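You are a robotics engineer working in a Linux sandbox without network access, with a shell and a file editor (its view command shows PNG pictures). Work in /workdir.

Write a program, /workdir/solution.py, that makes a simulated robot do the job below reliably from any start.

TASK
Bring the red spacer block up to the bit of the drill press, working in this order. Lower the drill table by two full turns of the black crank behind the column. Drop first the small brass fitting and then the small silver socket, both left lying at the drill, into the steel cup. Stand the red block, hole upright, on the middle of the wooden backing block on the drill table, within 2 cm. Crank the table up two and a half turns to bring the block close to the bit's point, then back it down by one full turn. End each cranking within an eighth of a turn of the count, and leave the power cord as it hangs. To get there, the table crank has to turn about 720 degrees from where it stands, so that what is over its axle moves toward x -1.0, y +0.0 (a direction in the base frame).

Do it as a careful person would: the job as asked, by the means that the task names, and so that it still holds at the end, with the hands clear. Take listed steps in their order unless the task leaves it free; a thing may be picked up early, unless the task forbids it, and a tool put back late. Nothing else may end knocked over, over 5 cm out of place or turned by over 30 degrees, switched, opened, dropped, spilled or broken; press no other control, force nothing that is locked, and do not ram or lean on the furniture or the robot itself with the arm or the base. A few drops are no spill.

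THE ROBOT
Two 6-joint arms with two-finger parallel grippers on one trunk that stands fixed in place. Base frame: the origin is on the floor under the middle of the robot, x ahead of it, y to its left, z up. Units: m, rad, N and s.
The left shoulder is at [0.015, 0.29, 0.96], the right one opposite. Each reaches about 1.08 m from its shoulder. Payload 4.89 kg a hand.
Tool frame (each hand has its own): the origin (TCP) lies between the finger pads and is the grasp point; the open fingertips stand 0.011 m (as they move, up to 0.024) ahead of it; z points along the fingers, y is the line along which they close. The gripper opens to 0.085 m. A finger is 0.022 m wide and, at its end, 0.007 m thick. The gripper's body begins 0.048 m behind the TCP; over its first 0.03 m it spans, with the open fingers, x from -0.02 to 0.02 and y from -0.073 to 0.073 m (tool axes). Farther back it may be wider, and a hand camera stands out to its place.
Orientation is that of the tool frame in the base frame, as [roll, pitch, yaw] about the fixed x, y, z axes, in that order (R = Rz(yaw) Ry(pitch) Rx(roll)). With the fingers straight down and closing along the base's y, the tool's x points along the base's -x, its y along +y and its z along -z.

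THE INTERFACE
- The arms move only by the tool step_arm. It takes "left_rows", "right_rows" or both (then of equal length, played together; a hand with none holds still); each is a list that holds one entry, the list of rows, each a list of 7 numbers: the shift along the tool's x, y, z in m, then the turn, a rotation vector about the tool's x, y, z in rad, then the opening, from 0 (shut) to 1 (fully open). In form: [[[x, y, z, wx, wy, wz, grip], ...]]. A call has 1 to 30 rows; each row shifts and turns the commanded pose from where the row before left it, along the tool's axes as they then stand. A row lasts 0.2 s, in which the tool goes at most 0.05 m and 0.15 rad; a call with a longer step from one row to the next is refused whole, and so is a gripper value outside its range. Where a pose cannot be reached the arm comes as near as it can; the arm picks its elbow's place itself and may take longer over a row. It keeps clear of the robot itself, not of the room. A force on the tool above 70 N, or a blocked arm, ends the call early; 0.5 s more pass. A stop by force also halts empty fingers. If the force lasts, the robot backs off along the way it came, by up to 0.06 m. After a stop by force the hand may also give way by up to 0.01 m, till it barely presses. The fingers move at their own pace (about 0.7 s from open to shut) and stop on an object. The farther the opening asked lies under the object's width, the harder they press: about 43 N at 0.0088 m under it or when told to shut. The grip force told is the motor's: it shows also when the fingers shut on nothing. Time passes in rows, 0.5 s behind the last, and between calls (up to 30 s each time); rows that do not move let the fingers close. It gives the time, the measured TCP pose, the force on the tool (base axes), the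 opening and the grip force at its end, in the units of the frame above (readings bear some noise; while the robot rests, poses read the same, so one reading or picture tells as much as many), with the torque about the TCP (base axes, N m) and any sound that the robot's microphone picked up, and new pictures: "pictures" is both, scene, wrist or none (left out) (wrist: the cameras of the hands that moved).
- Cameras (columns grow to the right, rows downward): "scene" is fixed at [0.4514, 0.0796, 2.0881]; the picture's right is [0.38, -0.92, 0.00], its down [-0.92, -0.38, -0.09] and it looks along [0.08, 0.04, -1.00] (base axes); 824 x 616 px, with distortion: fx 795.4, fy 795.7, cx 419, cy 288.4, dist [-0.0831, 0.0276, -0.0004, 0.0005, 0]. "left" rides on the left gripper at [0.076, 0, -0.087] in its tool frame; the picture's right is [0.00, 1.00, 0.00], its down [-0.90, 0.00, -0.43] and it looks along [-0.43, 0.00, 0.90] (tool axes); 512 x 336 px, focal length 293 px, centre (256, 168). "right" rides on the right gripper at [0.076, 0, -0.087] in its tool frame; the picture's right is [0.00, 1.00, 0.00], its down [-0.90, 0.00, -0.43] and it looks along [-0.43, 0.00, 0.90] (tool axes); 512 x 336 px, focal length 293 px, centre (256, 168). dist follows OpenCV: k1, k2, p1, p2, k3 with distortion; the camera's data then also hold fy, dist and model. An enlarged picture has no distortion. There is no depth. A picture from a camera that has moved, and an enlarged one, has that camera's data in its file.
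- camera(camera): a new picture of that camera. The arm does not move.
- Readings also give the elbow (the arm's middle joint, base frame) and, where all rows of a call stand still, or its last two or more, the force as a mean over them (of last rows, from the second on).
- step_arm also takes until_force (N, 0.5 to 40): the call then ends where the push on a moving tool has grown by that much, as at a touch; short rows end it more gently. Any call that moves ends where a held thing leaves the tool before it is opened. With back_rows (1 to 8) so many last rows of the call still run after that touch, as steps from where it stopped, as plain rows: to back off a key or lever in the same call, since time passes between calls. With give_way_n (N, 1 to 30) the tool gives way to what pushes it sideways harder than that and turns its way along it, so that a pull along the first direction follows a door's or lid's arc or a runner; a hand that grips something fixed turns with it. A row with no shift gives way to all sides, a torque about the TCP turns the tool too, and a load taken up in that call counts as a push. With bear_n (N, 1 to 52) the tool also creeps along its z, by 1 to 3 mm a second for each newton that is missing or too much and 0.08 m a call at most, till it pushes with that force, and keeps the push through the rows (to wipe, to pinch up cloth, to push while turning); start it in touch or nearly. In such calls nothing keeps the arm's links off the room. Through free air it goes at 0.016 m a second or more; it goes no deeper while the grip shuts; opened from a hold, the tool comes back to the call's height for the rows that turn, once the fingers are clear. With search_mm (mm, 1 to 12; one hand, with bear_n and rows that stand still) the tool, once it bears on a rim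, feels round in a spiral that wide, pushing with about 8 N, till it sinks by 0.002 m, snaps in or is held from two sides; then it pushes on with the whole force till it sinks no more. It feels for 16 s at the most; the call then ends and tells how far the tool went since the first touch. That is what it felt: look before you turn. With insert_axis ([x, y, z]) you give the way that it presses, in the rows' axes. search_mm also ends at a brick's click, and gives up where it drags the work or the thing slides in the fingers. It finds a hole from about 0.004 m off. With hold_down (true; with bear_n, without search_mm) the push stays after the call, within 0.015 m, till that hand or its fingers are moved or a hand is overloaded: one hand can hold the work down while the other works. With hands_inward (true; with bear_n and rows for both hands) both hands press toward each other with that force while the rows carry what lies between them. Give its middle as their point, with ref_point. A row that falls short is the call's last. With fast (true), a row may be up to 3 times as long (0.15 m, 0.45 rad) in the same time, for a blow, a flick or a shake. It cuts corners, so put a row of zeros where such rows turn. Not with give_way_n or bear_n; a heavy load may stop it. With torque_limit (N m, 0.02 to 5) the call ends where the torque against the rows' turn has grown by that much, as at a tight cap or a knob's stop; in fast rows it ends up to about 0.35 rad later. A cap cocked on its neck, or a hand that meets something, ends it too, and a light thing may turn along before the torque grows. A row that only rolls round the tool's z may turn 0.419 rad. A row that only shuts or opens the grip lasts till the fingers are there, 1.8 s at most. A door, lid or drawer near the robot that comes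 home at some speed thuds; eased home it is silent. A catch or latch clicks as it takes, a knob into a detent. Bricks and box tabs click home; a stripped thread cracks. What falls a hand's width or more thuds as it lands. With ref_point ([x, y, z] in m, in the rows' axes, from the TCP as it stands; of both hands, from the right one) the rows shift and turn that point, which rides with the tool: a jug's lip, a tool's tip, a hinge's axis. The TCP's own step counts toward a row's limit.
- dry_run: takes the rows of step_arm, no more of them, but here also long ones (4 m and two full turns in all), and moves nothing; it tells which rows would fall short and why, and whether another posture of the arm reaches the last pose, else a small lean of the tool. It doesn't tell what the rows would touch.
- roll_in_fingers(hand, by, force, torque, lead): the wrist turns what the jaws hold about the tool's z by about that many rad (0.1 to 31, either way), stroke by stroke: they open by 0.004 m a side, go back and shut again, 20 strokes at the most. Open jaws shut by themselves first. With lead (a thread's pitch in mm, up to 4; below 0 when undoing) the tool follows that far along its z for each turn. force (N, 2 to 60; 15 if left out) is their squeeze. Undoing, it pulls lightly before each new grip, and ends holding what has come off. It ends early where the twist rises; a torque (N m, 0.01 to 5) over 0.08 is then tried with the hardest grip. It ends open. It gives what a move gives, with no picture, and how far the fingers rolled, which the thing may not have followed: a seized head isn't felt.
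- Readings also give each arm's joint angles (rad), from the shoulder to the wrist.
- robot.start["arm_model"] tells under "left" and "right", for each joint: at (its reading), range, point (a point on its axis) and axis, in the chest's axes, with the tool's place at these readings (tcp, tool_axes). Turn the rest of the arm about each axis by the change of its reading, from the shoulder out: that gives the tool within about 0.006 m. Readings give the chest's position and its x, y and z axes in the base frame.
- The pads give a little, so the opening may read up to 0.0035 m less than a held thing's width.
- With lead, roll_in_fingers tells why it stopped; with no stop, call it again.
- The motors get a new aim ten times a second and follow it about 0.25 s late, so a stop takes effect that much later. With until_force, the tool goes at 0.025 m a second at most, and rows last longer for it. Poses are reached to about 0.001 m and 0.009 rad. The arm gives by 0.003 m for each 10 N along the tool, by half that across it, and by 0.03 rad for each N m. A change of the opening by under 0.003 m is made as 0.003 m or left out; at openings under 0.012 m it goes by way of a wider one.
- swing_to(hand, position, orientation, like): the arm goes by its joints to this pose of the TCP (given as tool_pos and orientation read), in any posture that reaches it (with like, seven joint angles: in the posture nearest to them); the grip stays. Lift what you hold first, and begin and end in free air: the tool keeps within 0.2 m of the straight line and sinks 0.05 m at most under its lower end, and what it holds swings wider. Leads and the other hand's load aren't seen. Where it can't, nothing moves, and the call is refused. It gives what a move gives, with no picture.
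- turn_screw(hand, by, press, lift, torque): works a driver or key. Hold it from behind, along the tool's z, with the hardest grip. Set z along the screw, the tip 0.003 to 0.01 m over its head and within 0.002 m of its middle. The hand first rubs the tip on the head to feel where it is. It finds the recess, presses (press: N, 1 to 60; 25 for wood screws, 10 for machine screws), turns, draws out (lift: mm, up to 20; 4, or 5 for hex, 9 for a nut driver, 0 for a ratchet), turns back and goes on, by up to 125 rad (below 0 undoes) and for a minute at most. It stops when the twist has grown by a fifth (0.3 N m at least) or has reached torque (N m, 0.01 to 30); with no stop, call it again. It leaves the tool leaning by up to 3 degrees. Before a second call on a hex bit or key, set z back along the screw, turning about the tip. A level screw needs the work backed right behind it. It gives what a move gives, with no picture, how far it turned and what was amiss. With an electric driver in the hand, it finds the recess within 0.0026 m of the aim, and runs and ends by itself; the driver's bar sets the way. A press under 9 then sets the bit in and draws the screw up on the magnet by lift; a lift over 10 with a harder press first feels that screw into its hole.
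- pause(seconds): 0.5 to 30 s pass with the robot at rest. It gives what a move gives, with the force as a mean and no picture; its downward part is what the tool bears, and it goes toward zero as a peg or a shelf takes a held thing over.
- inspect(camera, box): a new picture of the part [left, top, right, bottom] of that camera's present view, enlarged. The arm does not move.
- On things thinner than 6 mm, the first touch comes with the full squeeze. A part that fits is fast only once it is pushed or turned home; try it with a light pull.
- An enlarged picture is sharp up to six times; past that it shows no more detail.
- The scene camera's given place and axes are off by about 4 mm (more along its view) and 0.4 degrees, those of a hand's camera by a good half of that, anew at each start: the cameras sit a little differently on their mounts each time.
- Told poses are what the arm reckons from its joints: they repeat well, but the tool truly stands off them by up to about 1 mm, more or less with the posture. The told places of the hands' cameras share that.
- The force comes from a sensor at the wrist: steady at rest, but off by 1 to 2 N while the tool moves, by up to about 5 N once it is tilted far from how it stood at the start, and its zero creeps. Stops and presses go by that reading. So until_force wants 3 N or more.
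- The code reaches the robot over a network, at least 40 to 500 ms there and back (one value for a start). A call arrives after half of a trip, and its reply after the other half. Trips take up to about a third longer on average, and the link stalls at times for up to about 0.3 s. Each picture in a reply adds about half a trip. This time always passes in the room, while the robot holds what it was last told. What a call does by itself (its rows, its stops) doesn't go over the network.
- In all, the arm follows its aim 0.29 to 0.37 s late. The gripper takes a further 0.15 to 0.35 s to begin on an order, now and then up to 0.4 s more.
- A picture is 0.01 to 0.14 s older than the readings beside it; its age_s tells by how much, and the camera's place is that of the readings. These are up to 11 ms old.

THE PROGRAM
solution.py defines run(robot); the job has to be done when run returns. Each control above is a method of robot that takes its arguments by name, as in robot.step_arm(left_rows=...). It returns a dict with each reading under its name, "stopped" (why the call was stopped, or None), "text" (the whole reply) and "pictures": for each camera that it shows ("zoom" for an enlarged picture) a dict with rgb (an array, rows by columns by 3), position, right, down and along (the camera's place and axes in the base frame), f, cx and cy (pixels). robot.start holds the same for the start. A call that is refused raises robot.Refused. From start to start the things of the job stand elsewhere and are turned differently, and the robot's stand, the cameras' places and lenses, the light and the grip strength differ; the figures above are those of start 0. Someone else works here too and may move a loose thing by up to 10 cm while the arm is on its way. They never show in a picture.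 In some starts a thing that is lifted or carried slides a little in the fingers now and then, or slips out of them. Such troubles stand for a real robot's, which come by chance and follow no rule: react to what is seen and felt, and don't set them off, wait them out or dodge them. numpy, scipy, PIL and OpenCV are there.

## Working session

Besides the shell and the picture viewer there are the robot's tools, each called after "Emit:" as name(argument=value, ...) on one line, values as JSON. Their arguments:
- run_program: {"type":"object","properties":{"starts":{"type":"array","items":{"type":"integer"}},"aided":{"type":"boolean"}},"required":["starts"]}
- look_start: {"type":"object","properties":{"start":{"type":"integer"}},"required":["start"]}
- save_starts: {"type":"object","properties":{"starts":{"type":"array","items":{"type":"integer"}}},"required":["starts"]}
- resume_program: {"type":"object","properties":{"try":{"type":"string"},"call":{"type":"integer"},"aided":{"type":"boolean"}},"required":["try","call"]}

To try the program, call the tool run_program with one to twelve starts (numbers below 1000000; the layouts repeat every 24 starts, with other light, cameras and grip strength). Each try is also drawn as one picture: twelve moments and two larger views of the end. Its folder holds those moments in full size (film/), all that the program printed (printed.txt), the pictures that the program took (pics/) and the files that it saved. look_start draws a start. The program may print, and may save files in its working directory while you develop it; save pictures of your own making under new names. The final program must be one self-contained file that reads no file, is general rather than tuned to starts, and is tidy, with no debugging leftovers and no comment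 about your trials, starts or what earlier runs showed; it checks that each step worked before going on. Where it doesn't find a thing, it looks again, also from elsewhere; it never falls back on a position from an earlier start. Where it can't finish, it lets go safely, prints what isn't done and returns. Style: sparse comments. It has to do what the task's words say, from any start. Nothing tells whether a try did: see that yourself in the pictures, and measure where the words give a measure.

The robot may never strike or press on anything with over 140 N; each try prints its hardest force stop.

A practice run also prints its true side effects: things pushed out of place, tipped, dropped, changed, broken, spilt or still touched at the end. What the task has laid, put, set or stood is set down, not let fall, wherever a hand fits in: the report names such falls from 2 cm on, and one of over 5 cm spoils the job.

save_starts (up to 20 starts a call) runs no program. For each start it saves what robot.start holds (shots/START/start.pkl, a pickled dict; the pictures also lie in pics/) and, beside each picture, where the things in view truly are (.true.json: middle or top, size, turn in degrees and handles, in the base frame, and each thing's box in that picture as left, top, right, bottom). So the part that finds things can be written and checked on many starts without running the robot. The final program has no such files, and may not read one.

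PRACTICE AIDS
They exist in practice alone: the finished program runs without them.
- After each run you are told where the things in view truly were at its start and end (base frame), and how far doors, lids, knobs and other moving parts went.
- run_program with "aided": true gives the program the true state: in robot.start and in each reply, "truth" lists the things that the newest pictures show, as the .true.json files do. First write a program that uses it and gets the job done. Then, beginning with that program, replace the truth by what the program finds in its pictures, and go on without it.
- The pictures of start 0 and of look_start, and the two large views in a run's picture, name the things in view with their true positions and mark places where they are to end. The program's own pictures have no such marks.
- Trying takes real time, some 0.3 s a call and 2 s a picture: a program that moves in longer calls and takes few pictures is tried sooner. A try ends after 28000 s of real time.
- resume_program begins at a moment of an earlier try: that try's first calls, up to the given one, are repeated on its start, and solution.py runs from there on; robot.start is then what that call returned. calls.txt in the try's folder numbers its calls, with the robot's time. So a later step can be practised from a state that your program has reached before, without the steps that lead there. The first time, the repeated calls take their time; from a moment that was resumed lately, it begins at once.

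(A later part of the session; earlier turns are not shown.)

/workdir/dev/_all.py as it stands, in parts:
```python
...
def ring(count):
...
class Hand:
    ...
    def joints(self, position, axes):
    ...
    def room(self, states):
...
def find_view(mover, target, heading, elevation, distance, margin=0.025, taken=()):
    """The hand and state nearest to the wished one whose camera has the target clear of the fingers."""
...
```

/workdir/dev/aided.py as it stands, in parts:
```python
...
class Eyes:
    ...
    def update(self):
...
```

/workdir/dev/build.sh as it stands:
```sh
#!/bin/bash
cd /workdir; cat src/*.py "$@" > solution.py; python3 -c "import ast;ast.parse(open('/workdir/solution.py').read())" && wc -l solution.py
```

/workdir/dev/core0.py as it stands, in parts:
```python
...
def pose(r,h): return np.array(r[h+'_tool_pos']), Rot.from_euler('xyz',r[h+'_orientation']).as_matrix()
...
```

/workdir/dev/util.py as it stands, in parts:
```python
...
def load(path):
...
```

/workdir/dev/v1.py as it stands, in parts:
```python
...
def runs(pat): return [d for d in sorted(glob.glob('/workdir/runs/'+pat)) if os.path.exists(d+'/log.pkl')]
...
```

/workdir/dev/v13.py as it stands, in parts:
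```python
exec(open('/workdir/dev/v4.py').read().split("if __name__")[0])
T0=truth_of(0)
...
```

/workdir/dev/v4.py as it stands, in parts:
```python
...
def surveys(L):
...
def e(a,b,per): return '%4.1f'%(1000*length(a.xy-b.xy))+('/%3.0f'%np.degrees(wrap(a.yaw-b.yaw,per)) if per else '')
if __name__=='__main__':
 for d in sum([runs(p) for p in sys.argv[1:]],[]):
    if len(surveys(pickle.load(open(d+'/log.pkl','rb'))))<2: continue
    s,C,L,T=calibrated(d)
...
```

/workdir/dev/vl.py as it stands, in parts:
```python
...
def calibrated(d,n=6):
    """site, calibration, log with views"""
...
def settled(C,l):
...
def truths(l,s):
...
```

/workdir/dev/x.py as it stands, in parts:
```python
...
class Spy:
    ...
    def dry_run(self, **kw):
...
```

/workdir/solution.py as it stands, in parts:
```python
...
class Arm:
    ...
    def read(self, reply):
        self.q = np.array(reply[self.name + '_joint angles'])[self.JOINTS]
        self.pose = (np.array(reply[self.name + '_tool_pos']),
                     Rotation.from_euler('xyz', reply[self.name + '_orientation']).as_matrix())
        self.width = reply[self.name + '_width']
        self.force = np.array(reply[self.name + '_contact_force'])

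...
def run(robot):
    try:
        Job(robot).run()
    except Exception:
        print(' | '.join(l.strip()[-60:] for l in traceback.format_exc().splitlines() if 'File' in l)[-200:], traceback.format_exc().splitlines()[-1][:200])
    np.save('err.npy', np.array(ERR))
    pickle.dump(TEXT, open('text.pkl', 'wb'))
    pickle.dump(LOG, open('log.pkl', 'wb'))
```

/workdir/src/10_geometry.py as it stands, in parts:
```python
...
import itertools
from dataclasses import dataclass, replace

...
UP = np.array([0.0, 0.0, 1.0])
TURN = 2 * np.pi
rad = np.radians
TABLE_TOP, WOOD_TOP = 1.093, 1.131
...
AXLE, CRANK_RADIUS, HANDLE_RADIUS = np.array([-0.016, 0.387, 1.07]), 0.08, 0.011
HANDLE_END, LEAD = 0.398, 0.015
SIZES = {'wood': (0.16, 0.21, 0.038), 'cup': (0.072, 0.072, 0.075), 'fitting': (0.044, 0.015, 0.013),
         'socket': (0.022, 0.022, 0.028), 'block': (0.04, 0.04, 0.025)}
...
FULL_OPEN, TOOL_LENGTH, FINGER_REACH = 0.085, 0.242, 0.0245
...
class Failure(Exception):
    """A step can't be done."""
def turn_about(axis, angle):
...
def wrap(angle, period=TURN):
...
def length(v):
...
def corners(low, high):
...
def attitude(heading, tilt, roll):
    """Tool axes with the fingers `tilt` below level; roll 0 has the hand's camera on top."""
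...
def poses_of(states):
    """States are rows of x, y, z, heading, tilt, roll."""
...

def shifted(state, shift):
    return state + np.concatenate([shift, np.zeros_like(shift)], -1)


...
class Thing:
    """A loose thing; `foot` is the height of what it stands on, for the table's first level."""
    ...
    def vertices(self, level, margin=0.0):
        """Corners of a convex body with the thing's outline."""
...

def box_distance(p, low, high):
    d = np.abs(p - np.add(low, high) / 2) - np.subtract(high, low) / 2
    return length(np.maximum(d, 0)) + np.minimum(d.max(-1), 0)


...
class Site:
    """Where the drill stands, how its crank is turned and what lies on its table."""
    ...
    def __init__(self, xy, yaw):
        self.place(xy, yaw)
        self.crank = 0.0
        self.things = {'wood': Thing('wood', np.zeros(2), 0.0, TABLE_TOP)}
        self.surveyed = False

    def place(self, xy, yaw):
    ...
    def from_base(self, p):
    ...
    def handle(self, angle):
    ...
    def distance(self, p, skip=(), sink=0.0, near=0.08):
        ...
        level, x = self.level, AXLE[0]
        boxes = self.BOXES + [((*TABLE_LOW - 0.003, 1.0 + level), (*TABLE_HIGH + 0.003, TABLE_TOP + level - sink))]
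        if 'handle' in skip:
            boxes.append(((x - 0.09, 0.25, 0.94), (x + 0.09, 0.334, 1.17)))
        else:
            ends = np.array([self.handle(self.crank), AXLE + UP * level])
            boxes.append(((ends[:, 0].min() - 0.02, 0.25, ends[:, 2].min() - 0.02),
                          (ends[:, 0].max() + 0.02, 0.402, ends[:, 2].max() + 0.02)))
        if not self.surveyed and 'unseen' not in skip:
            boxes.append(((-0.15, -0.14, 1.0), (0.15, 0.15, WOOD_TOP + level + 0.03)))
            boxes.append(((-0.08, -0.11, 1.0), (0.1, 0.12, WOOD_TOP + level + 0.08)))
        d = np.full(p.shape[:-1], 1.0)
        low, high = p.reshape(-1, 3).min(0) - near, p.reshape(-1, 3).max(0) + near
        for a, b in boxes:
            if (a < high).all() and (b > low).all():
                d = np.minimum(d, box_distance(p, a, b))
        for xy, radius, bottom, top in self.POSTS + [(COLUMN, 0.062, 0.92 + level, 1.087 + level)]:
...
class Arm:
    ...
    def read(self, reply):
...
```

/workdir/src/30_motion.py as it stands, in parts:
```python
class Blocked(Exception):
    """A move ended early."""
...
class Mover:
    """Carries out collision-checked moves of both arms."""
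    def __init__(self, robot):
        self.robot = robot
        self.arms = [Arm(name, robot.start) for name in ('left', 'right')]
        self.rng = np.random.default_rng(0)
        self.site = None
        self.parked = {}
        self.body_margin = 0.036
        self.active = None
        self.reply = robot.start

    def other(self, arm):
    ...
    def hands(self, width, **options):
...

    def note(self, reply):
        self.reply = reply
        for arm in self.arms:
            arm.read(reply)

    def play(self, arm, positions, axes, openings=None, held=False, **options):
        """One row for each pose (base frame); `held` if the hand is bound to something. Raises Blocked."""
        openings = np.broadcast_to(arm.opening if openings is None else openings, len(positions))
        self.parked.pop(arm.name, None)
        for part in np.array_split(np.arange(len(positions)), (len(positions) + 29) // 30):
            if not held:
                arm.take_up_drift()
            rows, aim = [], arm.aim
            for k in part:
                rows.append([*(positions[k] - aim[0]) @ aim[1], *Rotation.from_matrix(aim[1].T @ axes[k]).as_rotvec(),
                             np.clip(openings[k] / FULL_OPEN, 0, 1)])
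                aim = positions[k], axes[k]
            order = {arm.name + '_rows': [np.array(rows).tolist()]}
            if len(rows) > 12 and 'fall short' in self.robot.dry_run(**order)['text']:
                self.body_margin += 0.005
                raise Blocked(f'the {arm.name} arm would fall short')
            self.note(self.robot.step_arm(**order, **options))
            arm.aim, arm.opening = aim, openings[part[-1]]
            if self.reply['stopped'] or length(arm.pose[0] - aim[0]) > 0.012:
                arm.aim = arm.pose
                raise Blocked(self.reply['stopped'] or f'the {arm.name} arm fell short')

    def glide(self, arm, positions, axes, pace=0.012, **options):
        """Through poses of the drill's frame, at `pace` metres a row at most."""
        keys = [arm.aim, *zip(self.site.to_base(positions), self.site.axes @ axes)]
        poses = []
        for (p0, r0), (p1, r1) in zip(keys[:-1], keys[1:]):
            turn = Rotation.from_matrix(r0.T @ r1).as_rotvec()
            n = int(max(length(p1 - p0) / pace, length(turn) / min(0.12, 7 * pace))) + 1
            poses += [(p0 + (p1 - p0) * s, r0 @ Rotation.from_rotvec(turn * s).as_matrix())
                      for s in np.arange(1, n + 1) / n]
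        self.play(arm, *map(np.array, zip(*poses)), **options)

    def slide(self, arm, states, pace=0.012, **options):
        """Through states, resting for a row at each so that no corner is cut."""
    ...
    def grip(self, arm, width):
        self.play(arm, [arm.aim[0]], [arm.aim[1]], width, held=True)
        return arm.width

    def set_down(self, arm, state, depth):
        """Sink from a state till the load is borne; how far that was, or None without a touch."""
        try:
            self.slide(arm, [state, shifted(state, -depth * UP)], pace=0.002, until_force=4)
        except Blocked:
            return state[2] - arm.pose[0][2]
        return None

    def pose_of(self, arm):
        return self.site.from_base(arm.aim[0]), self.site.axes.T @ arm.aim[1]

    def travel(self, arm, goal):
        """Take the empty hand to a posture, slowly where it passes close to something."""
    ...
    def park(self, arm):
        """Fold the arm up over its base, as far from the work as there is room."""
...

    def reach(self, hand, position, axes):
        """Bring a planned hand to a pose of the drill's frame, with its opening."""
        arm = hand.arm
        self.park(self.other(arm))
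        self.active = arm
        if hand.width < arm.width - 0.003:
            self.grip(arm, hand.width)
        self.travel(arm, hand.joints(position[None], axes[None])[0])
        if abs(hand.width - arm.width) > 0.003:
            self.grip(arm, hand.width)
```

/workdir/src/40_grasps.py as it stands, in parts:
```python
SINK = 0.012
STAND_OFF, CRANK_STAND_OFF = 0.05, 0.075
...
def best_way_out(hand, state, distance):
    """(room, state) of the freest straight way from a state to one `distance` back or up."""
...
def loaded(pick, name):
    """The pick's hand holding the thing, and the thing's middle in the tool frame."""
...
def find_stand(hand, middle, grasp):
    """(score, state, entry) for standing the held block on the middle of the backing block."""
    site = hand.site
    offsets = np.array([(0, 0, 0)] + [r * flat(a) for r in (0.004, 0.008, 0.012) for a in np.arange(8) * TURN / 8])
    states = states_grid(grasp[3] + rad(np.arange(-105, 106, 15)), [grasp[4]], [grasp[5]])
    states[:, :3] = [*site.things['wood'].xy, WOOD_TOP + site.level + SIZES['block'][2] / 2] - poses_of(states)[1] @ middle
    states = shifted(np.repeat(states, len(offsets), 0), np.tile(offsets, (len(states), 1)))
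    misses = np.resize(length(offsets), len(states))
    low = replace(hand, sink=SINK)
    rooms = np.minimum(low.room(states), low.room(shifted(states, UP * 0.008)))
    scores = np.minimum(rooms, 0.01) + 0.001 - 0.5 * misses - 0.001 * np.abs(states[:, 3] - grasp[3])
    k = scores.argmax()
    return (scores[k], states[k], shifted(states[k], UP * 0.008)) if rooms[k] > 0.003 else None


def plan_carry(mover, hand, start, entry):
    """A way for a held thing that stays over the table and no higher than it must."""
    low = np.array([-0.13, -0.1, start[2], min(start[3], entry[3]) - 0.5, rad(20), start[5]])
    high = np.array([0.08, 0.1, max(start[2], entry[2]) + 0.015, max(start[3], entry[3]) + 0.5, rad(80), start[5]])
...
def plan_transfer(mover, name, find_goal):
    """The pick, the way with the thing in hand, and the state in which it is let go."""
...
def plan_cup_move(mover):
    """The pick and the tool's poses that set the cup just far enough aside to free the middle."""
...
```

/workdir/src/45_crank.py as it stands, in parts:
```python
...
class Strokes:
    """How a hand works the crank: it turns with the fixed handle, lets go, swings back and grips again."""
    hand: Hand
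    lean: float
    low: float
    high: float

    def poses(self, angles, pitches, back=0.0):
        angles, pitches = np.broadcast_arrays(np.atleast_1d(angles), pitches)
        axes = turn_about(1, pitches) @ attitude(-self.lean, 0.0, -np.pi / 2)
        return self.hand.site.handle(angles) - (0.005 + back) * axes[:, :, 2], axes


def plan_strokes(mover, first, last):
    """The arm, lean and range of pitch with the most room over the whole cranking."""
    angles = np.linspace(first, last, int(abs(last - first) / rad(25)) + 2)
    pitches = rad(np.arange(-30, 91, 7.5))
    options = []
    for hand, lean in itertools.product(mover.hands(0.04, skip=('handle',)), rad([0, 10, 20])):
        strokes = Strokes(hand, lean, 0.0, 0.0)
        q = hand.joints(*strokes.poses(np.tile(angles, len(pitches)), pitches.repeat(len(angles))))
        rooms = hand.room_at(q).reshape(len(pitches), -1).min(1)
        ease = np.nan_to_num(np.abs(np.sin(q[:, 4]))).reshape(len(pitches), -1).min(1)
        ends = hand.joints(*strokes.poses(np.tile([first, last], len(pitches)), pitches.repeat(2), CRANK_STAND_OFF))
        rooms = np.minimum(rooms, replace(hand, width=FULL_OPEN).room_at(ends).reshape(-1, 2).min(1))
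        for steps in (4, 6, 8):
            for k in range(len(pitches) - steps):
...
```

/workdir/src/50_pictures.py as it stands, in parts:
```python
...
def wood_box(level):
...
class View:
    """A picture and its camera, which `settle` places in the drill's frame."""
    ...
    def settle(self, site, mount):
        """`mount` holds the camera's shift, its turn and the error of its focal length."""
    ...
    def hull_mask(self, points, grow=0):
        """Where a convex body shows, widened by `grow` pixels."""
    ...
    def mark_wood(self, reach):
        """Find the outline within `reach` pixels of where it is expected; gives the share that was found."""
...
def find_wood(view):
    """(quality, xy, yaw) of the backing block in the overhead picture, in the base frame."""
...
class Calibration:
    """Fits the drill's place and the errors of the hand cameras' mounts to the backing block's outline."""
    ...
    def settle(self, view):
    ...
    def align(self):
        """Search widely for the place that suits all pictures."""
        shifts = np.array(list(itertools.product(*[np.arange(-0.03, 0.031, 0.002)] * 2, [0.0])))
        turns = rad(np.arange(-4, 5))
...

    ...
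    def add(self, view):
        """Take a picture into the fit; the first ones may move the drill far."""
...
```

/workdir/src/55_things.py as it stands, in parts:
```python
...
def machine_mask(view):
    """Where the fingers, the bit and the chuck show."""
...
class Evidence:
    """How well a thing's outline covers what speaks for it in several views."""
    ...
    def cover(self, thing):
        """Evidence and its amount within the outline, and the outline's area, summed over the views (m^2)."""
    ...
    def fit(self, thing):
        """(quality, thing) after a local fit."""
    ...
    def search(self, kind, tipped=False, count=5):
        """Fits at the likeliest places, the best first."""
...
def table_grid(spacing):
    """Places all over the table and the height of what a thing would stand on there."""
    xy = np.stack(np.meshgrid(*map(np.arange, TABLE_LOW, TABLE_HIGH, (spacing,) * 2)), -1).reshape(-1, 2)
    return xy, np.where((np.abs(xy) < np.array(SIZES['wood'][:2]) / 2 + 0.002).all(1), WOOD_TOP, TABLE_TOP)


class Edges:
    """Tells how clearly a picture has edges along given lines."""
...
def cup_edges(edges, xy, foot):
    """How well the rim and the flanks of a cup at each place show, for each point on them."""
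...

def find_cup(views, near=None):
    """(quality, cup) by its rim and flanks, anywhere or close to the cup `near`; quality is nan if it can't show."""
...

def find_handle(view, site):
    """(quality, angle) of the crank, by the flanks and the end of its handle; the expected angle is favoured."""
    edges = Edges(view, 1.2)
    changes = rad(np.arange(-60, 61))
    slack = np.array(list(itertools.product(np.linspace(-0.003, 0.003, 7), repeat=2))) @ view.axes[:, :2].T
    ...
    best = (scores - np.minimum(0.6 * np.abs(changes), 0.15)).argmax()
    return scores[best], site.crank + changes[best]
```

```bash
cd /workdir; cp -r src /tmp/src_backup_1; python3 - <<'E'
def sub(p,a,b,n=1):
    s=open(p).read(); assert s.count(a)>=1,(p,a); open(p,'w').write(s.replace(a,b))
g='src/10_geometry.py'
sub(g,'''def shifted(state, shift):''','''def state_of(position, axes):
    x, y, z = axes[:, 2]
    heading, tilt = np.arctan2(y, x), np.arctan2(-z, np.hypot(x, y))
    rest = attitude(heading, tilt, 0.0).T @ axes
    return np.r_[position, heading, tilt, np.arctan2(rest[1, 0], rest[0, 0])]


def shifted(state, shift):''')
sub(g,'''def box_distance(p, low, high):''','''def foot_at(xy):
    """The height of what a thing would stand on there."""
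    return np.where((np.abs(xy) < np.array(SIZES['wood'][:2]) / 2 + 0.002).all(-1), WOOD_TOP, TABLE_TOP)


def box_distance(p, low, high):''')
sub(g,"if not self.surveyed and 'unseen' not in skip:","if 'cup' not in self.things:")
sub(g,"        self.surveyed = False\n","")

m='src/30_motion.py'
sub(m,'''        self.active = None
        self.reply = robot.start
''','''        self.active = None
        self.trail = []
''')
sub(m,'''    def note(self, reply):
        self.reply = reply
        for arm in self.arms:
            arm.read(reply)

''','''    def state(self, arm):
        return state_of(self.site.from_base(arm.pose[0]), self.site.axes.T @ arm.pose[1])

''')
sub(m,'''            self.note(self.robot.step_arm(**order, **options))
            arm.aim, arm.opening = aim, openings[part[-1]]
            if self.reply['stopped'] or length(arm.pose[0] - aim[0]) > 0.012:
                arm.aim = arm.pose
                raise Blocked(self.reply['stopped'] or f'the {arm.name} arm fell short')
''','''            reply = self.robot.step_arm(**order, **options)
            for each in self.arms:
                each.read(reply)
            arm.aim, arm.opening = aim, openings[part[-1]]
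            stopped = reply['stopped'] or length(arm.pose[0] - aim[0]) > (0.025 if held else 0.012)
            done = part[:length(positions[part] - arm.pose[0]).argmin()] if stopped else part
            self.trail += [(positions[k], axes[k]) for k in done]
            if stopped:
                arm.aim = arm.pose
                raise Blocked(reply['stopped'] or f'the {arm.name} arm fell short')
''')
sub(m,'''    def glide(self, arm, positions, axes, pace=0.012, **options):
        """Through poses of the drill's frame, at `pace` metres a row at most."""''','''    def glide(self, arm, positions, axes, pace=0.012, then=None, **options):
        """Through poses of the drill's frame, at `pace` metres a row at most, `then` to an opening."""''')
sub(m,'''        self.play(arm, *map(np.array, zip(*poses)), **options)
''','''        openings = [arm.opening] * len(poses)
        if then is not None:
            poses += poses[-1:] * 2
            openings += [arm.opening, then]
        self.play(arm, *map(np.array, zip(*poses)), openings, **options)
''')
sub(m,'''        self.play(arm, [arm.aim[0]], [arm.aim[1]], width, held=True)''','''        self.play(arm, arm.aim[0][None], arm.aim[1][None], width, held=True)''')
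sub(m,'''    def set_down(self, arm, state, depth):
        """Sink from a state till the load is borne; how far that was, or None without a touch."""
        try:
            self.slide(arm, [state, shifted(state, -depth * UP)], pace=0.002, until_force=4)
        except Blocked:
            return state[2] - arm.pose[0][2]
        return None

    def pose_of(self, arm):
        return self.site.from_base(arm.aim[0]), self.site.axes.T @ arm.aim[1]
''','''    def set_down(self, arm, height):
        """Sink till the load is borne, to that height at most; False if there was no touch."""
        state = self.state(arm)
        try:
            self.slide(arm, [state, np.r_[state[:2], height, state[3:]]], pace=0.002, until_force=4)
        except Blocked:
            return True
        return False

    def retrace(self, arm, height):
        """Go back along the trail till it is as low as `height`."""
        way = list(itertools.dropwhile(lambda pose: pose[0][2] < height, self.trail))[::-1]
        if way:
            positions, axes = map(np.array, zip(*way))
            self.glide(arm, self.site.from_base(positions), self.site.axes.T @ axes, until_force=12)

    def back_out(self, arm, skip, distance):
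        state = self.state(arm)
        self.slide(arm, [state, best_way_out(self.hand(arm, skip=skip, sink=SINK), state, distance)[1]])
''')
sub(m,'''    def reach(self, hand, position, axes):
        """Bring a planned hand to a pose of the drill's frame, with its opening."""
        arm = hand.arm
''','''    def reach(self, hand, positions, axes):
        """Bring a planned hand to a pose of the drill's frame, with its opening."""
        arm, goal = hand.arm, hand.joints(positions, axes)[0]
        if np.isnan(goal).any():
            raise Blocked(f'out of reach of the {arm.name} arm')
''')
sub(m,"self.travel(arm, hand.joints(position[None], axes[None])[0])","self.travel(arm, goal)")

k='src/40_grasps.py'
sub(k,'''    k = scores.argmax()
    return (scores[k], states[k], shifted(states[k], UP * 0.008)) if rooms[k] > 0.003 else None
''','''    k = scores.argmax()
    if rooms[k] <= 0.003:
        return None
    entries = shifted(np.tile(states[k], (4, 1)), np.outer([0.008, 0.012, 0.016, 0.02], UP))
    free = np.minimum.accumulate(low.room(entries)) >= min(rooms[k], 0.009)
    return scores[k], states[k], entries[max(free.sum() - 1, 0)]
''')

c='src/45_crank.py'
sub(c,'''        return self.hand.site.handle(angles) - (0.005 + back) * axes[:, :, 2], axes
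''','''        return self.hand.site.handle(angles) - (self.DEPTH + back) * axes[:, :, 2], axes

    def felt_angle(self):
        """The crank's angle by the hand that holds it."""
        site, (position, axes) = self.hand.site, self.hand.arm.pose
        x, _, z = site.from_base(position + self.DEPTH * axes[:, 2]) - AXLE - UP * site.level
        return site.crank + wrap(np.arctan2(-x, -z) - site.crank)
''')
sub(c,'''    high: float

''','''    high: float

    DEPTH, SHUT, LOOSE = 0.005, 0.012, 0.048

''')
sub(c,"mover.hands(0.04, skip","mover.hands(Strokes.LOOSE, skip")

p='src/50_pictures.py'
sub(p,"np.arange(-0.03, 0.031, 0.002)","np.arange(-0.04, 0.041, 0.002)")

t='src/55_things.py'
sub(t,'''    return xy, np.where((np.abs(xy) < np.array(SIZES['wood'][:2]) / 2 + 0.002).all(1), WOOD_TOP, TABLE_TOP)
''','''    return xy, foot_at(xy)
''')
s=open(t).read()
a=s.index('def find_cup('); b=s.index('def find_handle(')
s=s[:a]+'''def find_cup(views):
    """The cup by its rim and flanks, or None."""
    xy, foot = table_grid(0.003)
    free = (foot == WOOD_TOP) | (np.abs(xy) > np.array(SIZES['wood'][:2]) / 2 + 0.028).any(1)
    k = sum(np.nansum(cup_edges(Edges(view, 2.0), xy[free], foot[free]), 1) for view in views).argmax()
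    xy, foot = xy[free][k] + list(itertools.product(np.linspace(-0.005, 0.005, 21), repeat=2)), foot[free][k]
    marks = np.concatenate([cup_edges(Edges(view, 1.2), xy, np.full(len(xy), foot)) for view in views], 1)
    k = np.nansum(marks, 1).argmax()
    found = np.nansum(marks[k]) > 0.5 * max(np.isfinite(marks[k]).sum(), 40)
    return Thing('cup', xy[k], 0.0, foot) if found else None


def evidence_for(kind, views, things):
    """Evidence of the block or of a metal part, blind where larger things may hide it."""
    field, margin, larger = (redness, 0.0, ['cup']) if kind == 'block' else (glitter, 0.0015, ['cup', 'block'])
    fields = []
    for view in views:
        hidden = [view.hull_mask(things[name].vertices(view.level), 5) for name in larger if name in things]
        fields.append(field(view, np.any([machine_mask(view), *hidden], 0)))
    return Evidence(views, fields, margin)


def find_block(evidence):
    total, block = max((evidence.search('block', tipped, 2)[0] for tipped in (False, True)), key=lambda fit: fit[0])
    return block if total > 0.2 * evidence.cover(block)[2] else None


def find_parts(evidence, wanted):
    """The fitting and the socket as they best explain the glitter together; either may be None."""
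    choices = []
    for kind in ('fitting', 'socket'):
        weight = 1.0 if kind in wanted else 0.55
        fits = [(weight * total, thing) for total, thing in evidence.search(kind)]
        choices.append([fit for fit in fits if fit[0] > 0.2 * evidence.cover(fit[1])[2]] + [(0.0, None)])

    def explained(pair):
        (a, fitting), (b, socket) = pair
        if fitting is None or socket is None:
            return a + b
        offset = (socket.xy - fitting.xy) @ turn_about(2, fitting.yaw)[:2, :2]
        return a + b if np.hypot(max(abs(offset[0]) - 0.016, 0), offset[1]) > 0.014 else 0.0

    return [thing for _, thing in max(itertools.product(*choices), key=explained)]


def find_things(views, wanted):
    """The loose things on the table by their names."""
    things = {}

    def keep(*found):
        things.update({thing.kind: thing for thing in found if thing})

    keep(find_cup(views))
    keep(find_block(evidence_for('block', views, things)))
    keep(*find_parts(evidence_for('socket', views, things), wanted))
    return things


def is_gone(view, things, name):
    """Whether the picture shows that a thing isn't where it was taken to be."""
    thing = things[name]
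    if name == 'cup':
        box, body = corners(*wood_box(view.level)), thing.vertices(view.level)
        wood = view.hull_mask(box[box[:, 2] == box[:, 2].max()], -3) & ~machine_mask(view)
        inside, outside = view.yellow[wood & view.hull_mask(body, -3)], view.yellow[wood & ~view.hull_mask(body, 3)]
        return min(len(inside), len(outside)) > 300 and (inside > 0.8 * np.percentile(outside, 60)).mean() > 0.2
    evidence = evidence_for(name, [view], things)
    total, _, area = evidence.cover(thing)
    best, fitted = evidence.fit(thing)
    return total < -0.3 * area or (best - total > 0.4 * area and 0.008 < length(fitted.xy - thing.xy) < 0.03)


'''+s[b:]
s=s.replace('''def find_handle(view, site):
    """(quality, angle) of the crank, by the flanks and the end of its handle; the expected angle is favoured."""
    edges = Edges(view, 1.2)
    changes = rad(np.arange(-60, 61))''','''def find_handle(view, site, spread):
    """The crank's angle by the flanks and the end of its handle, or None; the expected angle is favoured."""
    edges = Edges(view, 1.2)
    changes = rad(np.arange(-spread, spread + 1))''')
s=s.replace("    return scores[best], site.crank + changes[best]","    return site.crank + changes[best] if scores[best] > 0.42 else None")
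open(t,'w').write(s)
E
cat > src/60_eyes.py <<'E'


class Eyes:
    """Keeps the site up to date from pictures."""

    SPOTS = [(70, 48, 0.28), (20, 48, 0.28), (-25, 48, 0.28), (-50, 60, 0.28), (45, 60, 0.28), (100, 60, 0.28),
             (85, 38, 0.34), (35, 38, 0.34), (-10, 38, 0.34)]      # heading, elevation, distance

    def __init__(self, mover):
        self.mover = mover
        self.site = self.calibration = None
        self.doubted = set()

    def find_drill(self):
        mover = self.mover
        quality, xy, yaw = find_wood(View(mover.robot.start['pictures']['scene'], 'scene', 0.0))
        if quality < 0.5:
            mover.site = Site((3.5, 0.0), 0.0)      # out of the way while its place is unknown
            for arm in mover.arms:
                mover.park(arm)
            quality, xy, yaw = find_wood(View(mover.robot.camera(camera='scene')['pictures']['scene'], 'scene', 0.0))
        if quality < 0.4:
            raise Failure('the drill table is not in sight')
        mover.site = self.site = Site(xy, yaw)
        self.calibration = Calibration(self.site)

    def shoot(self, arm):
        view = View(self.mover.robot.camera(camera=arm.name)['pictures'][arm.name], arm.name, self.site.level, arm)
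        self.calibration.settle(view)
        return view

    def views(self, target, spots):
        """Pictures of a point from one spot after another."""
        taken = []
        for heading, elevation, distance in spots:
            margin = 0.025 if self.calibration.views else 0.045
            found = find_view(self.mover, target, rad(heading), rad(elevation), distance, margin, taken[-2:])
            if found is None:
                continue
            hand, state, sight = found
            try:
                self.mover.reach(hand, *poses_of(state))
            except Blocked:
                continue
            taken.append(sight)
            yield self.shoot(hand.arm)

    def table_views(self):
        return self.views(UP * (WOOD_TOP + self.site.level + 0.01), self.SPOTS)

    def survey(self, wanted):
        """Look from more and more sides till the wanted things are found and no picture speaks against them."""
        views, best = [], (-np.inf, {})
        for view in self.table_views():
            if len(self.calibration.views) < 7:
                self.calibration.add(view)
            views.append(view)
            if len(views) < 3:
                continue
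            for kept in views:
                self.calibration.settle(kept)
            things = find_things(views, wanted)
            against = [k for k, kept in enumerate(views) if any(is_gone(kept, things, name) for name in things)]
            rank = -len(wanted - set(things)) - 0.5 * bool(against)
            if rank >= best[0]:
                best = rank, things
            if rank == 0:
                break
            if against:
                views = views[against[0] + 1:]
        self.site.things = {'wood': self.site.things['wood'], **best[1]}

    def confirm(self, arm, names):
        """Raises Blocked if the hand's camera shows that one of the things has left its place."""
        view, things = self.shoot(arm), self.site.things
        for name in set(names) & set(things):
            place = name, *things[name].xy
            if is_gone(view, things, name):
                # A doubt that a new survey didn't bear out isn't raised twice.
                if not any(old == name and length(things[name].xy - xy) < 0.005 for old, *xy in self.doubted):
                    self.doubted.add(place)
                    raise Blocked(f'the {name} has been moved')

    def find_crank(self, arm):
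        """From where the hand is, else from farther back."""
        site = self.site
        angle = find_handle(self.shoot(arm), site, 60)
        others = self.views(AXLE + (0, -0.025, site.level), [(0, 20, 0.3), (-20, 0, 0.3), (-20, 40, 0.3)])
        while angle is None:
            view = next(others, None)
            if view is None:
                raise Failure('the crank handle is not in sight')
            angle = find_handle(view, site, 180)
        if abs(angle - site.crank) > rad(8):
            site.crank = angle

    def check_level(self):
        """The table's height shows whether the whole turns were counted right."""
        for view in self.table_views():
            for turns in (0, -1, 1):
                view.level = self.site.level + LEAD * turns
                if view.mark_wood(3) > 0.55:
                    self.site.crank += TURN * turns
                    return
        raise Failure("the table's height doesn't fit the crank's turns")
E
cat > src/70_job.py <<'E'


class Job:
    """Each step gives True once it sees its work done, and is called again till then."""

    ATTEMPTS = 7

    def __init__(self, robot):
        self.mover = Mover(robot)
        self.eyes = Eyes(self.mover)
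        self.on_table = {'cup', 'block', 'fitting', 'socket'}
        self.maybe_in_cup = set()
        self.surveyed = False
        self.first_angle = None

    @property
    def site(self):
        return self.mover.site

    def look(self, *needed):
        if not self.surveyed:
            self.eyes.survey(self.on_table)
            self.surveyed = True
        for name in needed:
            if name not in self.site.things:
                raise Failure(f'the {name} is not in sight')

    def get_bearings(self):
        self.eyes.find_drill()
        self.look()
        self.eyes.check_level()
        return True

    def stroke(self, strokes, pitch, goal):
        """Swing the open hand round the handle, grip and turn it, and let go; gives the hand's new pitch."""
        mover, site, arm = self.mover, self.site, strokes.hand.arm
        step = (goal - site.crank) / np.ceil(abs(goal - site.crank) / (strokes.high - strokes.low) - 0.05)
        mover.glide(arm, *strokes.poses(site.crank, pitch), pace=0.018, then=Strokes.SHUT)
        if abs(arm.width - 2 * HANDLE_RADIUS) > 0.004:
            raise Blocked('the crank handle is not in the hand')
        turns, before = np.linspace(0, step, int(abs(step) / 0.115) + 2)[1:], site.crank
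        try:
            mover.glide(arm, *strokes.poses(before + turns, pitch + turns), pace=0.018, held=True)
        finally:
            # The arm gives under load, so the handle is let go where it is felt to be.
            site.crank = strokes.felt_angle()
        mover.glide(arm, *strokes.poses(site.crank, pitch + site.crank - before), held=True, then=Strokes.LOOSE)
        if (site.crank - before) / step < 0.3:
            raise Blocked('the crank does not follow')

    def crank_to(self, turns):
        """To so many turns from where the crank first stood; below 0 is lower."""
        mover, site = self.mover, self.site
        goal = (self.first_angle or 0.0) + turns * TURN
        if abs(goal - site.crank) < rad(20):
            return True
        self.surveyed = False
        strokes = plan_strokes(mover, site.crank, goal)
        arm, pitch = strokes.hand.arm, strokes.high if goal < site.crank else strokes.low
        mover.reach(replace(strokes.hand, width=FULL_OPEN), *strokes.poses(site.crank, pitch, CRANK_STAND_OFF))
        self.eyes.find_crank(arm)
        if self.first_angle is None:
            self.first_angle = site.crank
            goal += site.crank
        mover.reach(strokes.hand, *strokes.poses(site.crank, pitch, CRANK_STAND_OFF))
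        try:
            mover.glide(arm, *strokes.poses(site.crank, pitch), until_force=15)
            while np.sign(goal - site.crank) * (strokes.low + strokes.high - 2 * pitch) > 0 and abs(goal - site.crank) > rad(10):
                self.stroke(strokes, pitch, goal)
        finally:
            mover.grip(arm, Strokes.LOOSE)
            state = mover.state(arm)
            mover.slide(arm, [state, shifted(state, -CRANK_STAND_OFF * poses_of(state)[1][0, :, 2])])
            mover.grip(arm, FULL_OPEN)
        self.eyes.find_crank(arm)
        self.eyes.check_level()
        return False

    def move(self, name, pick, carry):
        """Grip a thing and call `carry`, which lets it go elsewhere. If that is cut short, it is put back."""
        mover, arm = self.mover, pick.hand.arm
        self.surveyed = False
        mover.reach(pick.hand, *poses_of(pick.entry))
        self.eyes.confirm(arm, self.on_table)
        shut = pick.span - 0.012
        try:
            mover.slide(arm, [pick.entry, pick.state], until_force=8)
            if not -0.004 < mover.grip(arm, shut) - pick.span < (0.015 if name == 'socket' else 0.005):
                raise Blocked(f'the {name} is not in the hand')
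        except Blocked:
            mover.grip(arm, pick.hand.width)
            mover.slide(arm, [mover.state(arm), pick.entry])
            raise
        mover.trail = []
        try:
            carry(arm)
        except Blocked:
            if arm.opening == shut and arm.width > shut + 0.004:
                self.put_back(arm, pick)
            elif arm.opening == shut:
                self.note_slip(name, arm)
            mover.back_out(arm, (name,), STAND_OFF)
            raise

    def put_back(self, arm, pick):
        mover = self.mover
        with suppress(Blocked):
            mover.retrace(arm, pick.state[2] + 0.005)
        mover.set_down(arm, pick.state[2] - 0.005 - (WOOD_TOP - TABLE_TOP))
        mover.grip(arm, max(pick.hand.width, arm.width + 0.008))

    def note_slip(self, name, arm):
        things, xy = self.site.things, self.mover.state(arm)[:2]
        if length(xy - things[name].xy) > 0.03:
            things[name] = replace(things[name], xy=xy, foot=foot_at(xy))
        if name != 'cup' and length(xy - things['cup'].xy) < 0.06:
            self.maybe_in_cup.add(name)

    def free_middle(self):
        self.look('cup')
        if length(self.site.things['cup'].xy) > 0.042:
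            return True
        mover = self.mover
        pick, path, goal = plan_cup_move(mover)

        def carry(arm):
            mover.glide(arm, *path, pace=0.006, until_force=12)
            mover.set_down(arm, path[0][-1, 2] - 0.008)
            mover.grip(arm, FULL_OPEN)
            self.site.things['cup'].xy = goal
            mover.back_out(arm, ('cup',), STAND_OFF + 0.02)

        self.move('cup', pick, carry)
        return False

    def drop_in_cup(self, name):
        self.look('cup')
        if name in self.maybe_in_cup and name not in self.site.things:
            self.on_table.discard(name)
            return True
        self.look(name)
        mover = self.mover
        pick, route, state = plan_transfer(mover, name, find_drop)

        def carry(arm):
            mover.slide(arm, [pick.state, *route])
            self.eyes.confirm(arm, ['cup'])
            mover.slide(arm, [route[-1], state], until_force=8)
            mover.grip(arm, max(pick.span, arm.width) + 0.008)
            self.on_table.discard(name)
            self.maybe_in_cup.add(name)
            del self.site.things[name]
            mover.slide(arm, [state, route[-1]])

        self.move(name, pick, carry)
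        return False

    def block_miss(self):
        """How far the block is from the middle; inf unless it stands hole upright."""
        self.look('block')
        block = self.site.things['block']
        return np.inf if block.tipped else length(block.xy)

    def stand_block(self):
        if self.block_miss() < 0.016:
            return True
        if self.site.things['block'].tipped:
            raise Failure('the block lies on its side')
        if not self.free_middle():
            return False
        mover = self.mover
        pick, route, state = plan_transfer(mover, 'block', find_stand)

        def carry(arm):
            mover.slide(arm, [pick.state, *route])
            if not mover.set_down(arm, state[2] - 0.01):
                raise Blocked('the block met nothing to stand on')
            mover.grip(arm, pick.hand.width)
            middle = state[:3] + poses_of(state)[1][0] @ loaded(pick, 'block')[1]
            self.site.things['block'] = Thing('block', middle[:2], state[3])
            mover.back_out(arm, ('block',), STAND_OFF)

        self.move('block', pick, carry)
        return False

    def check_end(self):
        if self.block_miss() > 0.02:
            raise Failure('the block is no longer on the middle')
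        return True

    def repeat(self, step, *arguments):
        trouble = 'it did not hold'
        for _ in range(self.ATTEMPTS):
            try:
                if step(*arguments):
                    return
            except Blocked as stop:
                trouble, self.surveyed = str(stop), False
        raise Failure(trouble)

    def run(self):
        steps = [('find the drill', self.get_bearings),
                 ('lower the table by two turns', self.crank_to, -2),
                 ('free the middle of the backing block', self.free_middle),
                 ('drop the brass fitting into the cup', self.drop_in_cup, 'fitting'),
                 ('drop the socket into the cup', self.drop_in_cup, 'socket'),
                 ('stand the red block on the middle', self.stand_block),
                 ('raise the table by two and a half turns', self.crank_to, 0.5),
                 ('lower the table by one turn', self.crank_to, -0.5),
                 ('check the block at the end', self.check_end)]
        try:
            while steps:
                self.repeat(*steps[0][1:])
                steps.pop(0)
        except (Failure, self.mover.robot.Refused) as error:
            print(f'Stopped: {error}. Not done:', '; '.join(step[0] for step in steps))
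        for arm in self.mover.arms if self.site else []:
            with suppress(Blocked, self.mover.robot.Refused):
                self.mover.park(arm)


def run(robot):
    Job(robot).run()
E
sed -i 's/^from dataclasses import dataclass, replace/from contextlib import suppress\nfrom dataclasses import dataclass, replace/' src/10_geometry.py; sed -i '/s.surveyed=True/d' dev/lib.py; cat dev/t7.py
```

```text
exec(open('/workdir/dev/lib.py').read())
import sys
class R: pass
def fmt(s): return '(%.3f %.3f %.3f h%.0f t%.0f %s)'%(*s[:3],*np.degrees(s[3:5]),'dn' if s[5] else 'up')
for i in eval(sys.argv[1]):
    r=R(); r.start=start_of(i); m=Mover(r); m.site=site_of(i); m.active=m.arms[0]
    t=time.time(); o=[]
    for a,b in((0,-2),(-2,0.5),(0.5,-0.5)):
        s=plan_strokes(m,a*TURN,b*TURN); o.append('%s %.0f %.0f..%.0f'%(s.hand.arm.name,*np.degrees([s.lean,s.low,s.high])))
    print(i,m.site.origin[:2],o,'%.1fs'%(time.time()-t))
    m.site.surveyed=False; m.site.things={'wood':m.site.things['wood']}; tk=[];o=[]
    for h in(-25,20,70):
        hand,st,sg=find_view(m,np.array([0,0,WOOD_TOP+0.01]),rad(h),rad(48),0.28,taken=tk); tk.append(sg); m.active=hand.arm
        o.append(hand.arm.name+fmt(st))
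    print('    ',*o,'%.1fs'%(time.time()-t))
```

```bash
cd /workdir; python3 - <<'E'
def sub(p,a,b,n=1):
    s=open(p).read(); assert s.count(a)>=1,(p,a); open(p,'w').write(s.replace(a,b))
j='src/70_job.py'; m='src/30_motion.py'; e='src/60_eyes.py'
sub(j,"ATTEMPTS = 7","ATTEMPTS = 8")
sub(j,'''        self.look()
        self.eyes.check_level()
        return True
''','''        self.look()
        if not self.eyes.calibration.fits():
            raise Blocked('the pictures disagree about the backing block')
        return True
''')
sub(j,'''        strokes = plan_strokes(mover, site.crank, goal)
        arm, pitch = strokes.hand.arm, strokes.high if goal < site.crank else strokes.low
''','''        strokes, sense = plan_strokes(mover, site.crank, goal), np.sign(goal - site.crank)
        arm, pitch = strokes.hand.arm, strokes.high if sense < 0 else strokes.low
''')
sub(j,"while np.sign(goal - site.crank) * (strokes.low + strokes.high - 2 * pitch) > 0 and abs(goal - site.crank) > rad(10):","while sense * (goal - site.crank) > rad(10):")
sub(j,"grip and turn it, and let go; gives the hand's new pitch.","grip and turn it, and let go.")
sub(j,"mover.slide(arm, [mover.state(arm), pick.entry])","mover.glide(arm, *poses_of(pick.entry))")
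sub(j,"mover.retrace(arm, pick.state[2] + 0.005)","mover.retrace(arm)")
sub(j,"self.block_miss() < 0.016","self.block_miss() < 0.017")
sub(j,"except (Failure, self.mover.robot.Refused) as error:","except (Failure, self.mover.robot.Refused) as error:")
sub(j,"with suppress(Blocked, self.mover.robot.Refused):","with suppress(Blocked):")
sub(m,'''    def retrace(self, arm, height):
        """Go back along the trail till it is as low as `height`."""
        way = list(itertools.dropwhile(lambda pose: pose[0][2] < height, self.trail))[::-1]
        if way:
            positions, axes = map(np.array, zip(*way))
''','''    def retrace(self, arm):
        if self.trail:
            positions, axes = map(np.array, zip(*self.trail[::-1]))
''')
sub(m,'''            if len(rows) > 12 and 'fall short' in self.robot.dry_run(**order)['text']:
                self.body_margin += 0.005
                raise Blocked(f'the {arm.name} arm would fall short')
            reply = self.robot.step_arm(**order, **options)
''','''            try:
                if len(rows) > 12 and 'fall short' in self.robot.dry_run(**order)['text']:
                    self.body_margin += 0.005
                    raise Blocked(f'the {arm.name} arm would fall short')
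                reply = self.robot.step_arm(**order, **options)
            except self.robot.Refused as refusal:
                raise Blocked(str(refusal)) from refusal
''')
s=open(e).read(); a=s.index('    def find_drill'); b=s.index('    def shoot')
s=s[:a]+'''    def find_drill(self):
        """In the overhead picture; when asked again, in a new one with the arms drawn back."""
        mover, reply = self.mover, self.mover.robot.start
        if mover.site is None:
            mover.site = Site((3.5, 0.0), 0.0)      # out of the way while its place is unknown
        else:
            for arm in mover.arms:
                mover.park(arm)
            reply = mover.robot.camera(camera='scene')
        quality, xy, yaw = find_wood(View(reply['pictures']['scene'], 'scene', 0.0))
        if quality < (0.5 if reply is mover.robot.start else 0.4):
            raise Blocked('the drill table is not in sight')
        mover.site = self.site = Site(xy, yaw)
        self.calibration = Calibration(self.site)

'''+s[b:]
s=s.replace('''            place = name, *things[name].xy
            if is_gone(view, things, name):
                # A doubt that a new survey didn't bear out isn't raised twice.
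                if not any(old == name and length(things[name].xy - xy) < 0.005 for old, *xy in self.doubted):
                    self.doubted.add(place)
                    raise Blocked(f'the {name} has been moved')
''','''            # A doubt that a new survey didn't bear out isn't raised twice.
            if length(things[name].xy - self.doubted.get(name, np.inf)) > 0.005 and is_gone(view, things, name):
                self.doubted[name] = things[name].xy
                raise Blocked(f'the {name} has been moved')
''').replace("self.doubted = set()","self.doubted = {}")
open(e,'w').write(s)
s=open('src/50_pictures.py').read()
s+='''
    def fits(self):
        return len(self.views) >= 3 and np.median([view.mark_wood(3) for view in self.views]) > 0.55
'''
open('src/50_pictures.py','w').write(s)
E
cat > dev/v15.py <<'E'
exec(open('/workdir/dev/v4.py').read().split("if __name__")[0])
for d in sum([runs(p) for p in sys.argv[1:]],[]):
    if len(surveys(pickle.load(open(d+'/log.pkl','rb'))))<2: continue
    s,C,L,T=calibrated(d); o=[]; buf=[]; n=0; things=None; seen=set(); last=None
    for l in L:
        if l['label']=='survey':
            buf.append(l)
            if len(buf)==3:
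                V=[settled(C,x) for x in buf]; th=truths(l,s); buf=[]; t=time.time()
                things=find_things(V,set(th)); o.append('|')
                if set(things)!=set(th): o.append('SET%s'%(set(things)^set(th)))
                o+=['%s%.0f'%(k[0],1000*length(things[k].xy-th[k].xy)) for k in things if k in th and length(things[k].xy-th[k].xy)>0.004]
                o+=['TIP' for k in things if things[k].tipped]
                o+=['%s@%d'%(k,i) for i,v in enumerate(V) for k in things if is_gone(v,things,k)]; dt=time.time()-t
        elif l['label'].startswith('confirm'):
            name=l['label'][8:]; first=name not in seen; seen.add(name); prev,last=last,name; v=settled(C,l)
            if first and name!='cup':
                o+=['%s@entry-%s'%(k,name) for k in things if is_gone(v,things,k)]
                for r in (0.015,0.05):
                    hit=[is_gone(v,{**things,name:replace(things[name],xy=things[name].xy+r*u[:2])},name) for u in ring(4)]
                    o.append('%s%d'%(name[0],sum(hit)))
            elif name=='cup' and prev in('fitting','socket'): o+=['cup@drop']*int(is_gone(v,things,'cup'))
    print(d[-3:],*o,'%.1fs'%dt,flush=True)
E
export OMP_NUM_THREADS=1; python3 dev/v15.py '012*' > dev/o1.txt 2>&1 & python3 dev/v15.py '010*' '007*' > dev/o2.txt 2>&1; wait; cat dev/o1.txt dev/o2.txt
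```

```text
193 | | f2 f2 | s4 s3 | b3 b4 | 0.9s
196 | | f4 f2 | s4 s4 | b3 b4 | 0.9s
197 | | f1 f2 | s4 s4 | b3 b4 | 0.9s
198 | | f4 f4 f4 | s4 s3 | b2 b3 | 1.9s
200 | | f3 f3 | s4 s4 | b3 b4 | 1.2s
201 | | f2 f2 | s4 s4 | b2 b3 | 2.0s
204 | | f4 f1 | s4 s4 | b1 b3 3.3s
205 | | f2 f4 | s4 s4 | b3 b4 | 1.0s
207 | | f4 f3 | s2 s3 | b2 b3 | 1.0s
208 | | f3 f3 | s4 s4 | b3 b4 | 1.0s
210 | | f4 f2 | s4 s1 1.1s
215 | | f4 f3 | s0 s0 | b3 b4 | 1.0s
100 | | f4 f2 | s4 s4 | b3 b4 | 2.0s
107 | | f1 f2 | s4 s4 | b3 b4 | 1.3s
t22 | | | f1 f2 | s4 s2 | b3 b4 | 2.0s
t23 | | 1.3s
rt3 | | f2 f2 | s4 s4 | b3 b4 | 2.0s
rt0 | | f3 f4 | s4 s4 | b3 b4 | 2.8s
t10 | | f4 f4 | s4 s3 | b3 b4 1.8s
rt2 | | f3 f3 | s4 s3 | b3 b4 | 2.3s
t22 | | | f1 f2 | s4 s2 | b3 b4 | 2.2s
t23 | | f4 f4 | s2 s3 | b3 b4 | 1.3s
rt3 | | f3 f2 1.2s
rt5 | f4 | f5 1.2s
rt6 | f4 | 1.2s
```

```bash
cd /workdir; cat > dev/trace.py <<'E'


import pickle, time, traceback
LOG, TEXT, EV = [], [], []
_shoot, _repeat, _stroke, _survey, _run = Eyes.shoot, Job.repeat, Job.stroke, Eyes.survey, run


class Spy:
    def __init__(self, robot):
        self.r = robot

    def __getattr__(self, k):
        f = getattr(self.r, k)
        if k not in ('step_arm', 'camera', 'dry_run', 'inspect', 'pause'):
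            return f

        def call(**kw):
            reply = f(**kw)
            self.last = reply
            TEXT.append((k, kw, {a: b for a, b in reply.items() if a not in ('pictures', 'truth')}))
            return reply
        return call


def shoot(self, arm):
    view = _shoot(self, arm)
    label = traceback.extract_stack()[-3 if traceback.extract_stack()[-2].name == 'views' else -2].name
    LOG.append(dict(label=label, camera=arm.name, arm=arm.name, picture=dict(self.mover.robot.last['pictures'][arm.name]),
                    crank=self.site.crank, pose=arm.pose, width=arm.width, call=len(TEXT),
                    site=(self.site.origin[:2], self.site.yaw, self.calibration.mounts.copy()),
                    things={k: (t.xy, t.yaw, t.foot, t.tipped) for k, t in self.site.things.items()}))
    return view


def repeat(self, step, *arguments):
    def spy(*a):
        try:
            return step(*a)
        except Blocked as e:
            print(f'#{len(TEXT)} {step.__name__}{list(a)}: {str(e)[:70]}')
            raise
    _repeat(self, spy, *arguments)
    if step.__name__ in ('stand_block', 'check_end'):
        print(step.__name__, 'miss %.0f' % (1000 * self.block_miss()), end='; ')


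def stroke(self, strokes, pitch, goal):
    before = self.site.crank
    _stroke(self, strokes, pitch, goal)
    a = strokes.hand.arm.name
    EV.append([len(TEXT), np.degrees(before), np.degrees(self.site.crank)] + [length(TEXT[k][2][a + '_contact_force']) for k in (-3, -2, -1)])


def survey(self, wanted):
    n = len(LOG)
    _survey(self, wanted)
    if len(LOG) - n != 3 or set(self.site.things) - {'wood'} != wanted:
        print(f'#{len(TEXT)} survey {len(LOG) - n} views', sorted(set(self.site.things) - {'wood'} ^ wanted))


Eyes.shoot, Job.repeat, Job.stroke, Eyes.survey = shoot, repeat, stroke, survey


def run(robot):
    try:
        _run(Spy(robot))
    except Exception:
        print(' | '.join(l.strip()[-40:] for l in traceback.format_exc().splitlines() if 'File' in l)[-200:], traceback.format_exc().splitlines()[-1][:200])
    if EV:
        print('strokes', len(EV), 'maxF', np.max(EV, 0)[3:].round(0))
    pickle.dump((TEXT, EV), open('text.pkl', 'wb'))
    pickle.dump(LOG, open('log.pkl', 'wb'))
E
dev/build.sh dev/trace.py; python3 -m pyflakes solution.py 2>&1 | head
```

```text
1763 solution.py
python3.13: No module named pyflakes
```

Emit:
run_program(starts=[196,197])

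```text
start 196: the program ran to its end; ended at 841 s after 307 calls; force stops 0; side effects: none; picture: runs/013_start196/film.png
truly, at the start (base frame, m): table crank middle [0.754, 0.305, 1.013], turned to -0.0 degrees (shut -2160.0, open 720.0); brass union middle [0.78, -0.056, 1.138], turned 54.0 degrees; oil cup middle [0.797, 0.026, 1.169], turned 85.0 degrees; socket middle [0.72, -0.036, 1.145], turned -2.0 degrees; spacer block middle [0.645, -0.011, 1.106], turned 90.0 degrees; wooden backing block middle [0.77, -0.04, 1.112], turned 90.0 degrees; drill chuck middle [0.774, -0.041, 1.331], turned to 0.0 degrees (shut 0.0, open 360.0)
truly, at the end (base frame, m): table crank middle [0.753, 0.305, 1.12], turned to -181.5 degrees (shut -2160.0, open 720.0); brass union middle [0.794, 0.034, 1.135], turned 26.0 degrees; oil cup middle [0.797, 0.026, 1.162], turned 85.0 degrees; socket middle [0.802, 0.017, 1.143], turned 33.0 degrees; spacer block middle [0.769, -0.038, 1.136], turned 123.0 degrees; wooden backing block middle [0.77, -0.04, 1.105], turned 90.0 degrees
truly, parts that move: table crank turns from -2160 (shut) to 720 (open) degrees: -0 at the start, -719.6 to 177.2 on the way, -181.5 at the end; drill chuck turns from 0 (shut) to 360 (open) degrees: 0 at the start, 0 to 0 on the way, 0 at the end; drill table slides from -90 (shut) to 30 (open) mm: -0 at the start, -30 to 7.4 on the way, -7.6 at the end; drill feed handle turns from 0 (shut) to 150 (open) degrees: -0 at the start, -0 to -0 on the way, -0 at the end
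stand_block miss 3; check_end miss 3; strokes 37 maxF [ 8. 20.  3.]

start 197: the program ran to its end; ended at 783 s after 336 calls; force stops 0; side effects: none; picture: runs/013_start197/film.png
truly, at the start (base frame, m): table crank middle [0.754, 0.405, 1.013], turned to -0.0 degrees (shut -2160.0, open 720.0); brass union middle [0.841, 0.05, 1.138], turned -89.0 degrees; oil cup middle [0.822, 0.135, 1.169], turned 90.0 degrees; socket middle [0.703, 0.109, 1.145], turned -106.0 degrees; spacer block middle [0.645, 0.089, 1.106], turned 90.0 degrees; wooden backing block middle [0.77, 0.06, 1.112], turned 90.0 degrees; drill chuck middle [0.774, 0.059, 1.331], turned to 0.0 degrees (shut 0.0, open 360.0)
truly, at the end (base frame, m): table crank middle [0.753, 0.405, 1.12], turned to -180.7 degrees (shut -2160.0, open 720.0); brass union middle [0.822, 0.124, 1.135], turned -179.0 degrees; oil cup middle [0.822, 0.133, 1.162], turned 90.0 degrees; socket middle [0.823, 0.143, 1.143], turned -53.0 degrees; spacer block middle [0.767, 0.06, 1.136], turned 96.0 degrees; wooden backing block middle [0.77, 0.06, 1.105], turned 90.0 degrees
truly, parts that move: table crank turns from -2160 (shut) to 720 (open) degrees: -0 at the start, -718.9 to 177 on the way, -180.7 at the end; drill chuck turns from 0 (shut) to 360 (open) degrees: 0 at the start, 0 to 0 on the way, 0 at the end; drill table slides from -90 (shut) to 30 (open) mm: -0 at the start, -30 to 7.4 on the way, -7.5 at the end; drill feed handle turns from 0 (shut) to 150 (open) degrees: -0 at the start, -0 to -0 on the way, -0 at the end
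stand_block miss 2; check_end miss 1; strokes 46 maxF [12. 22.  6.]
```

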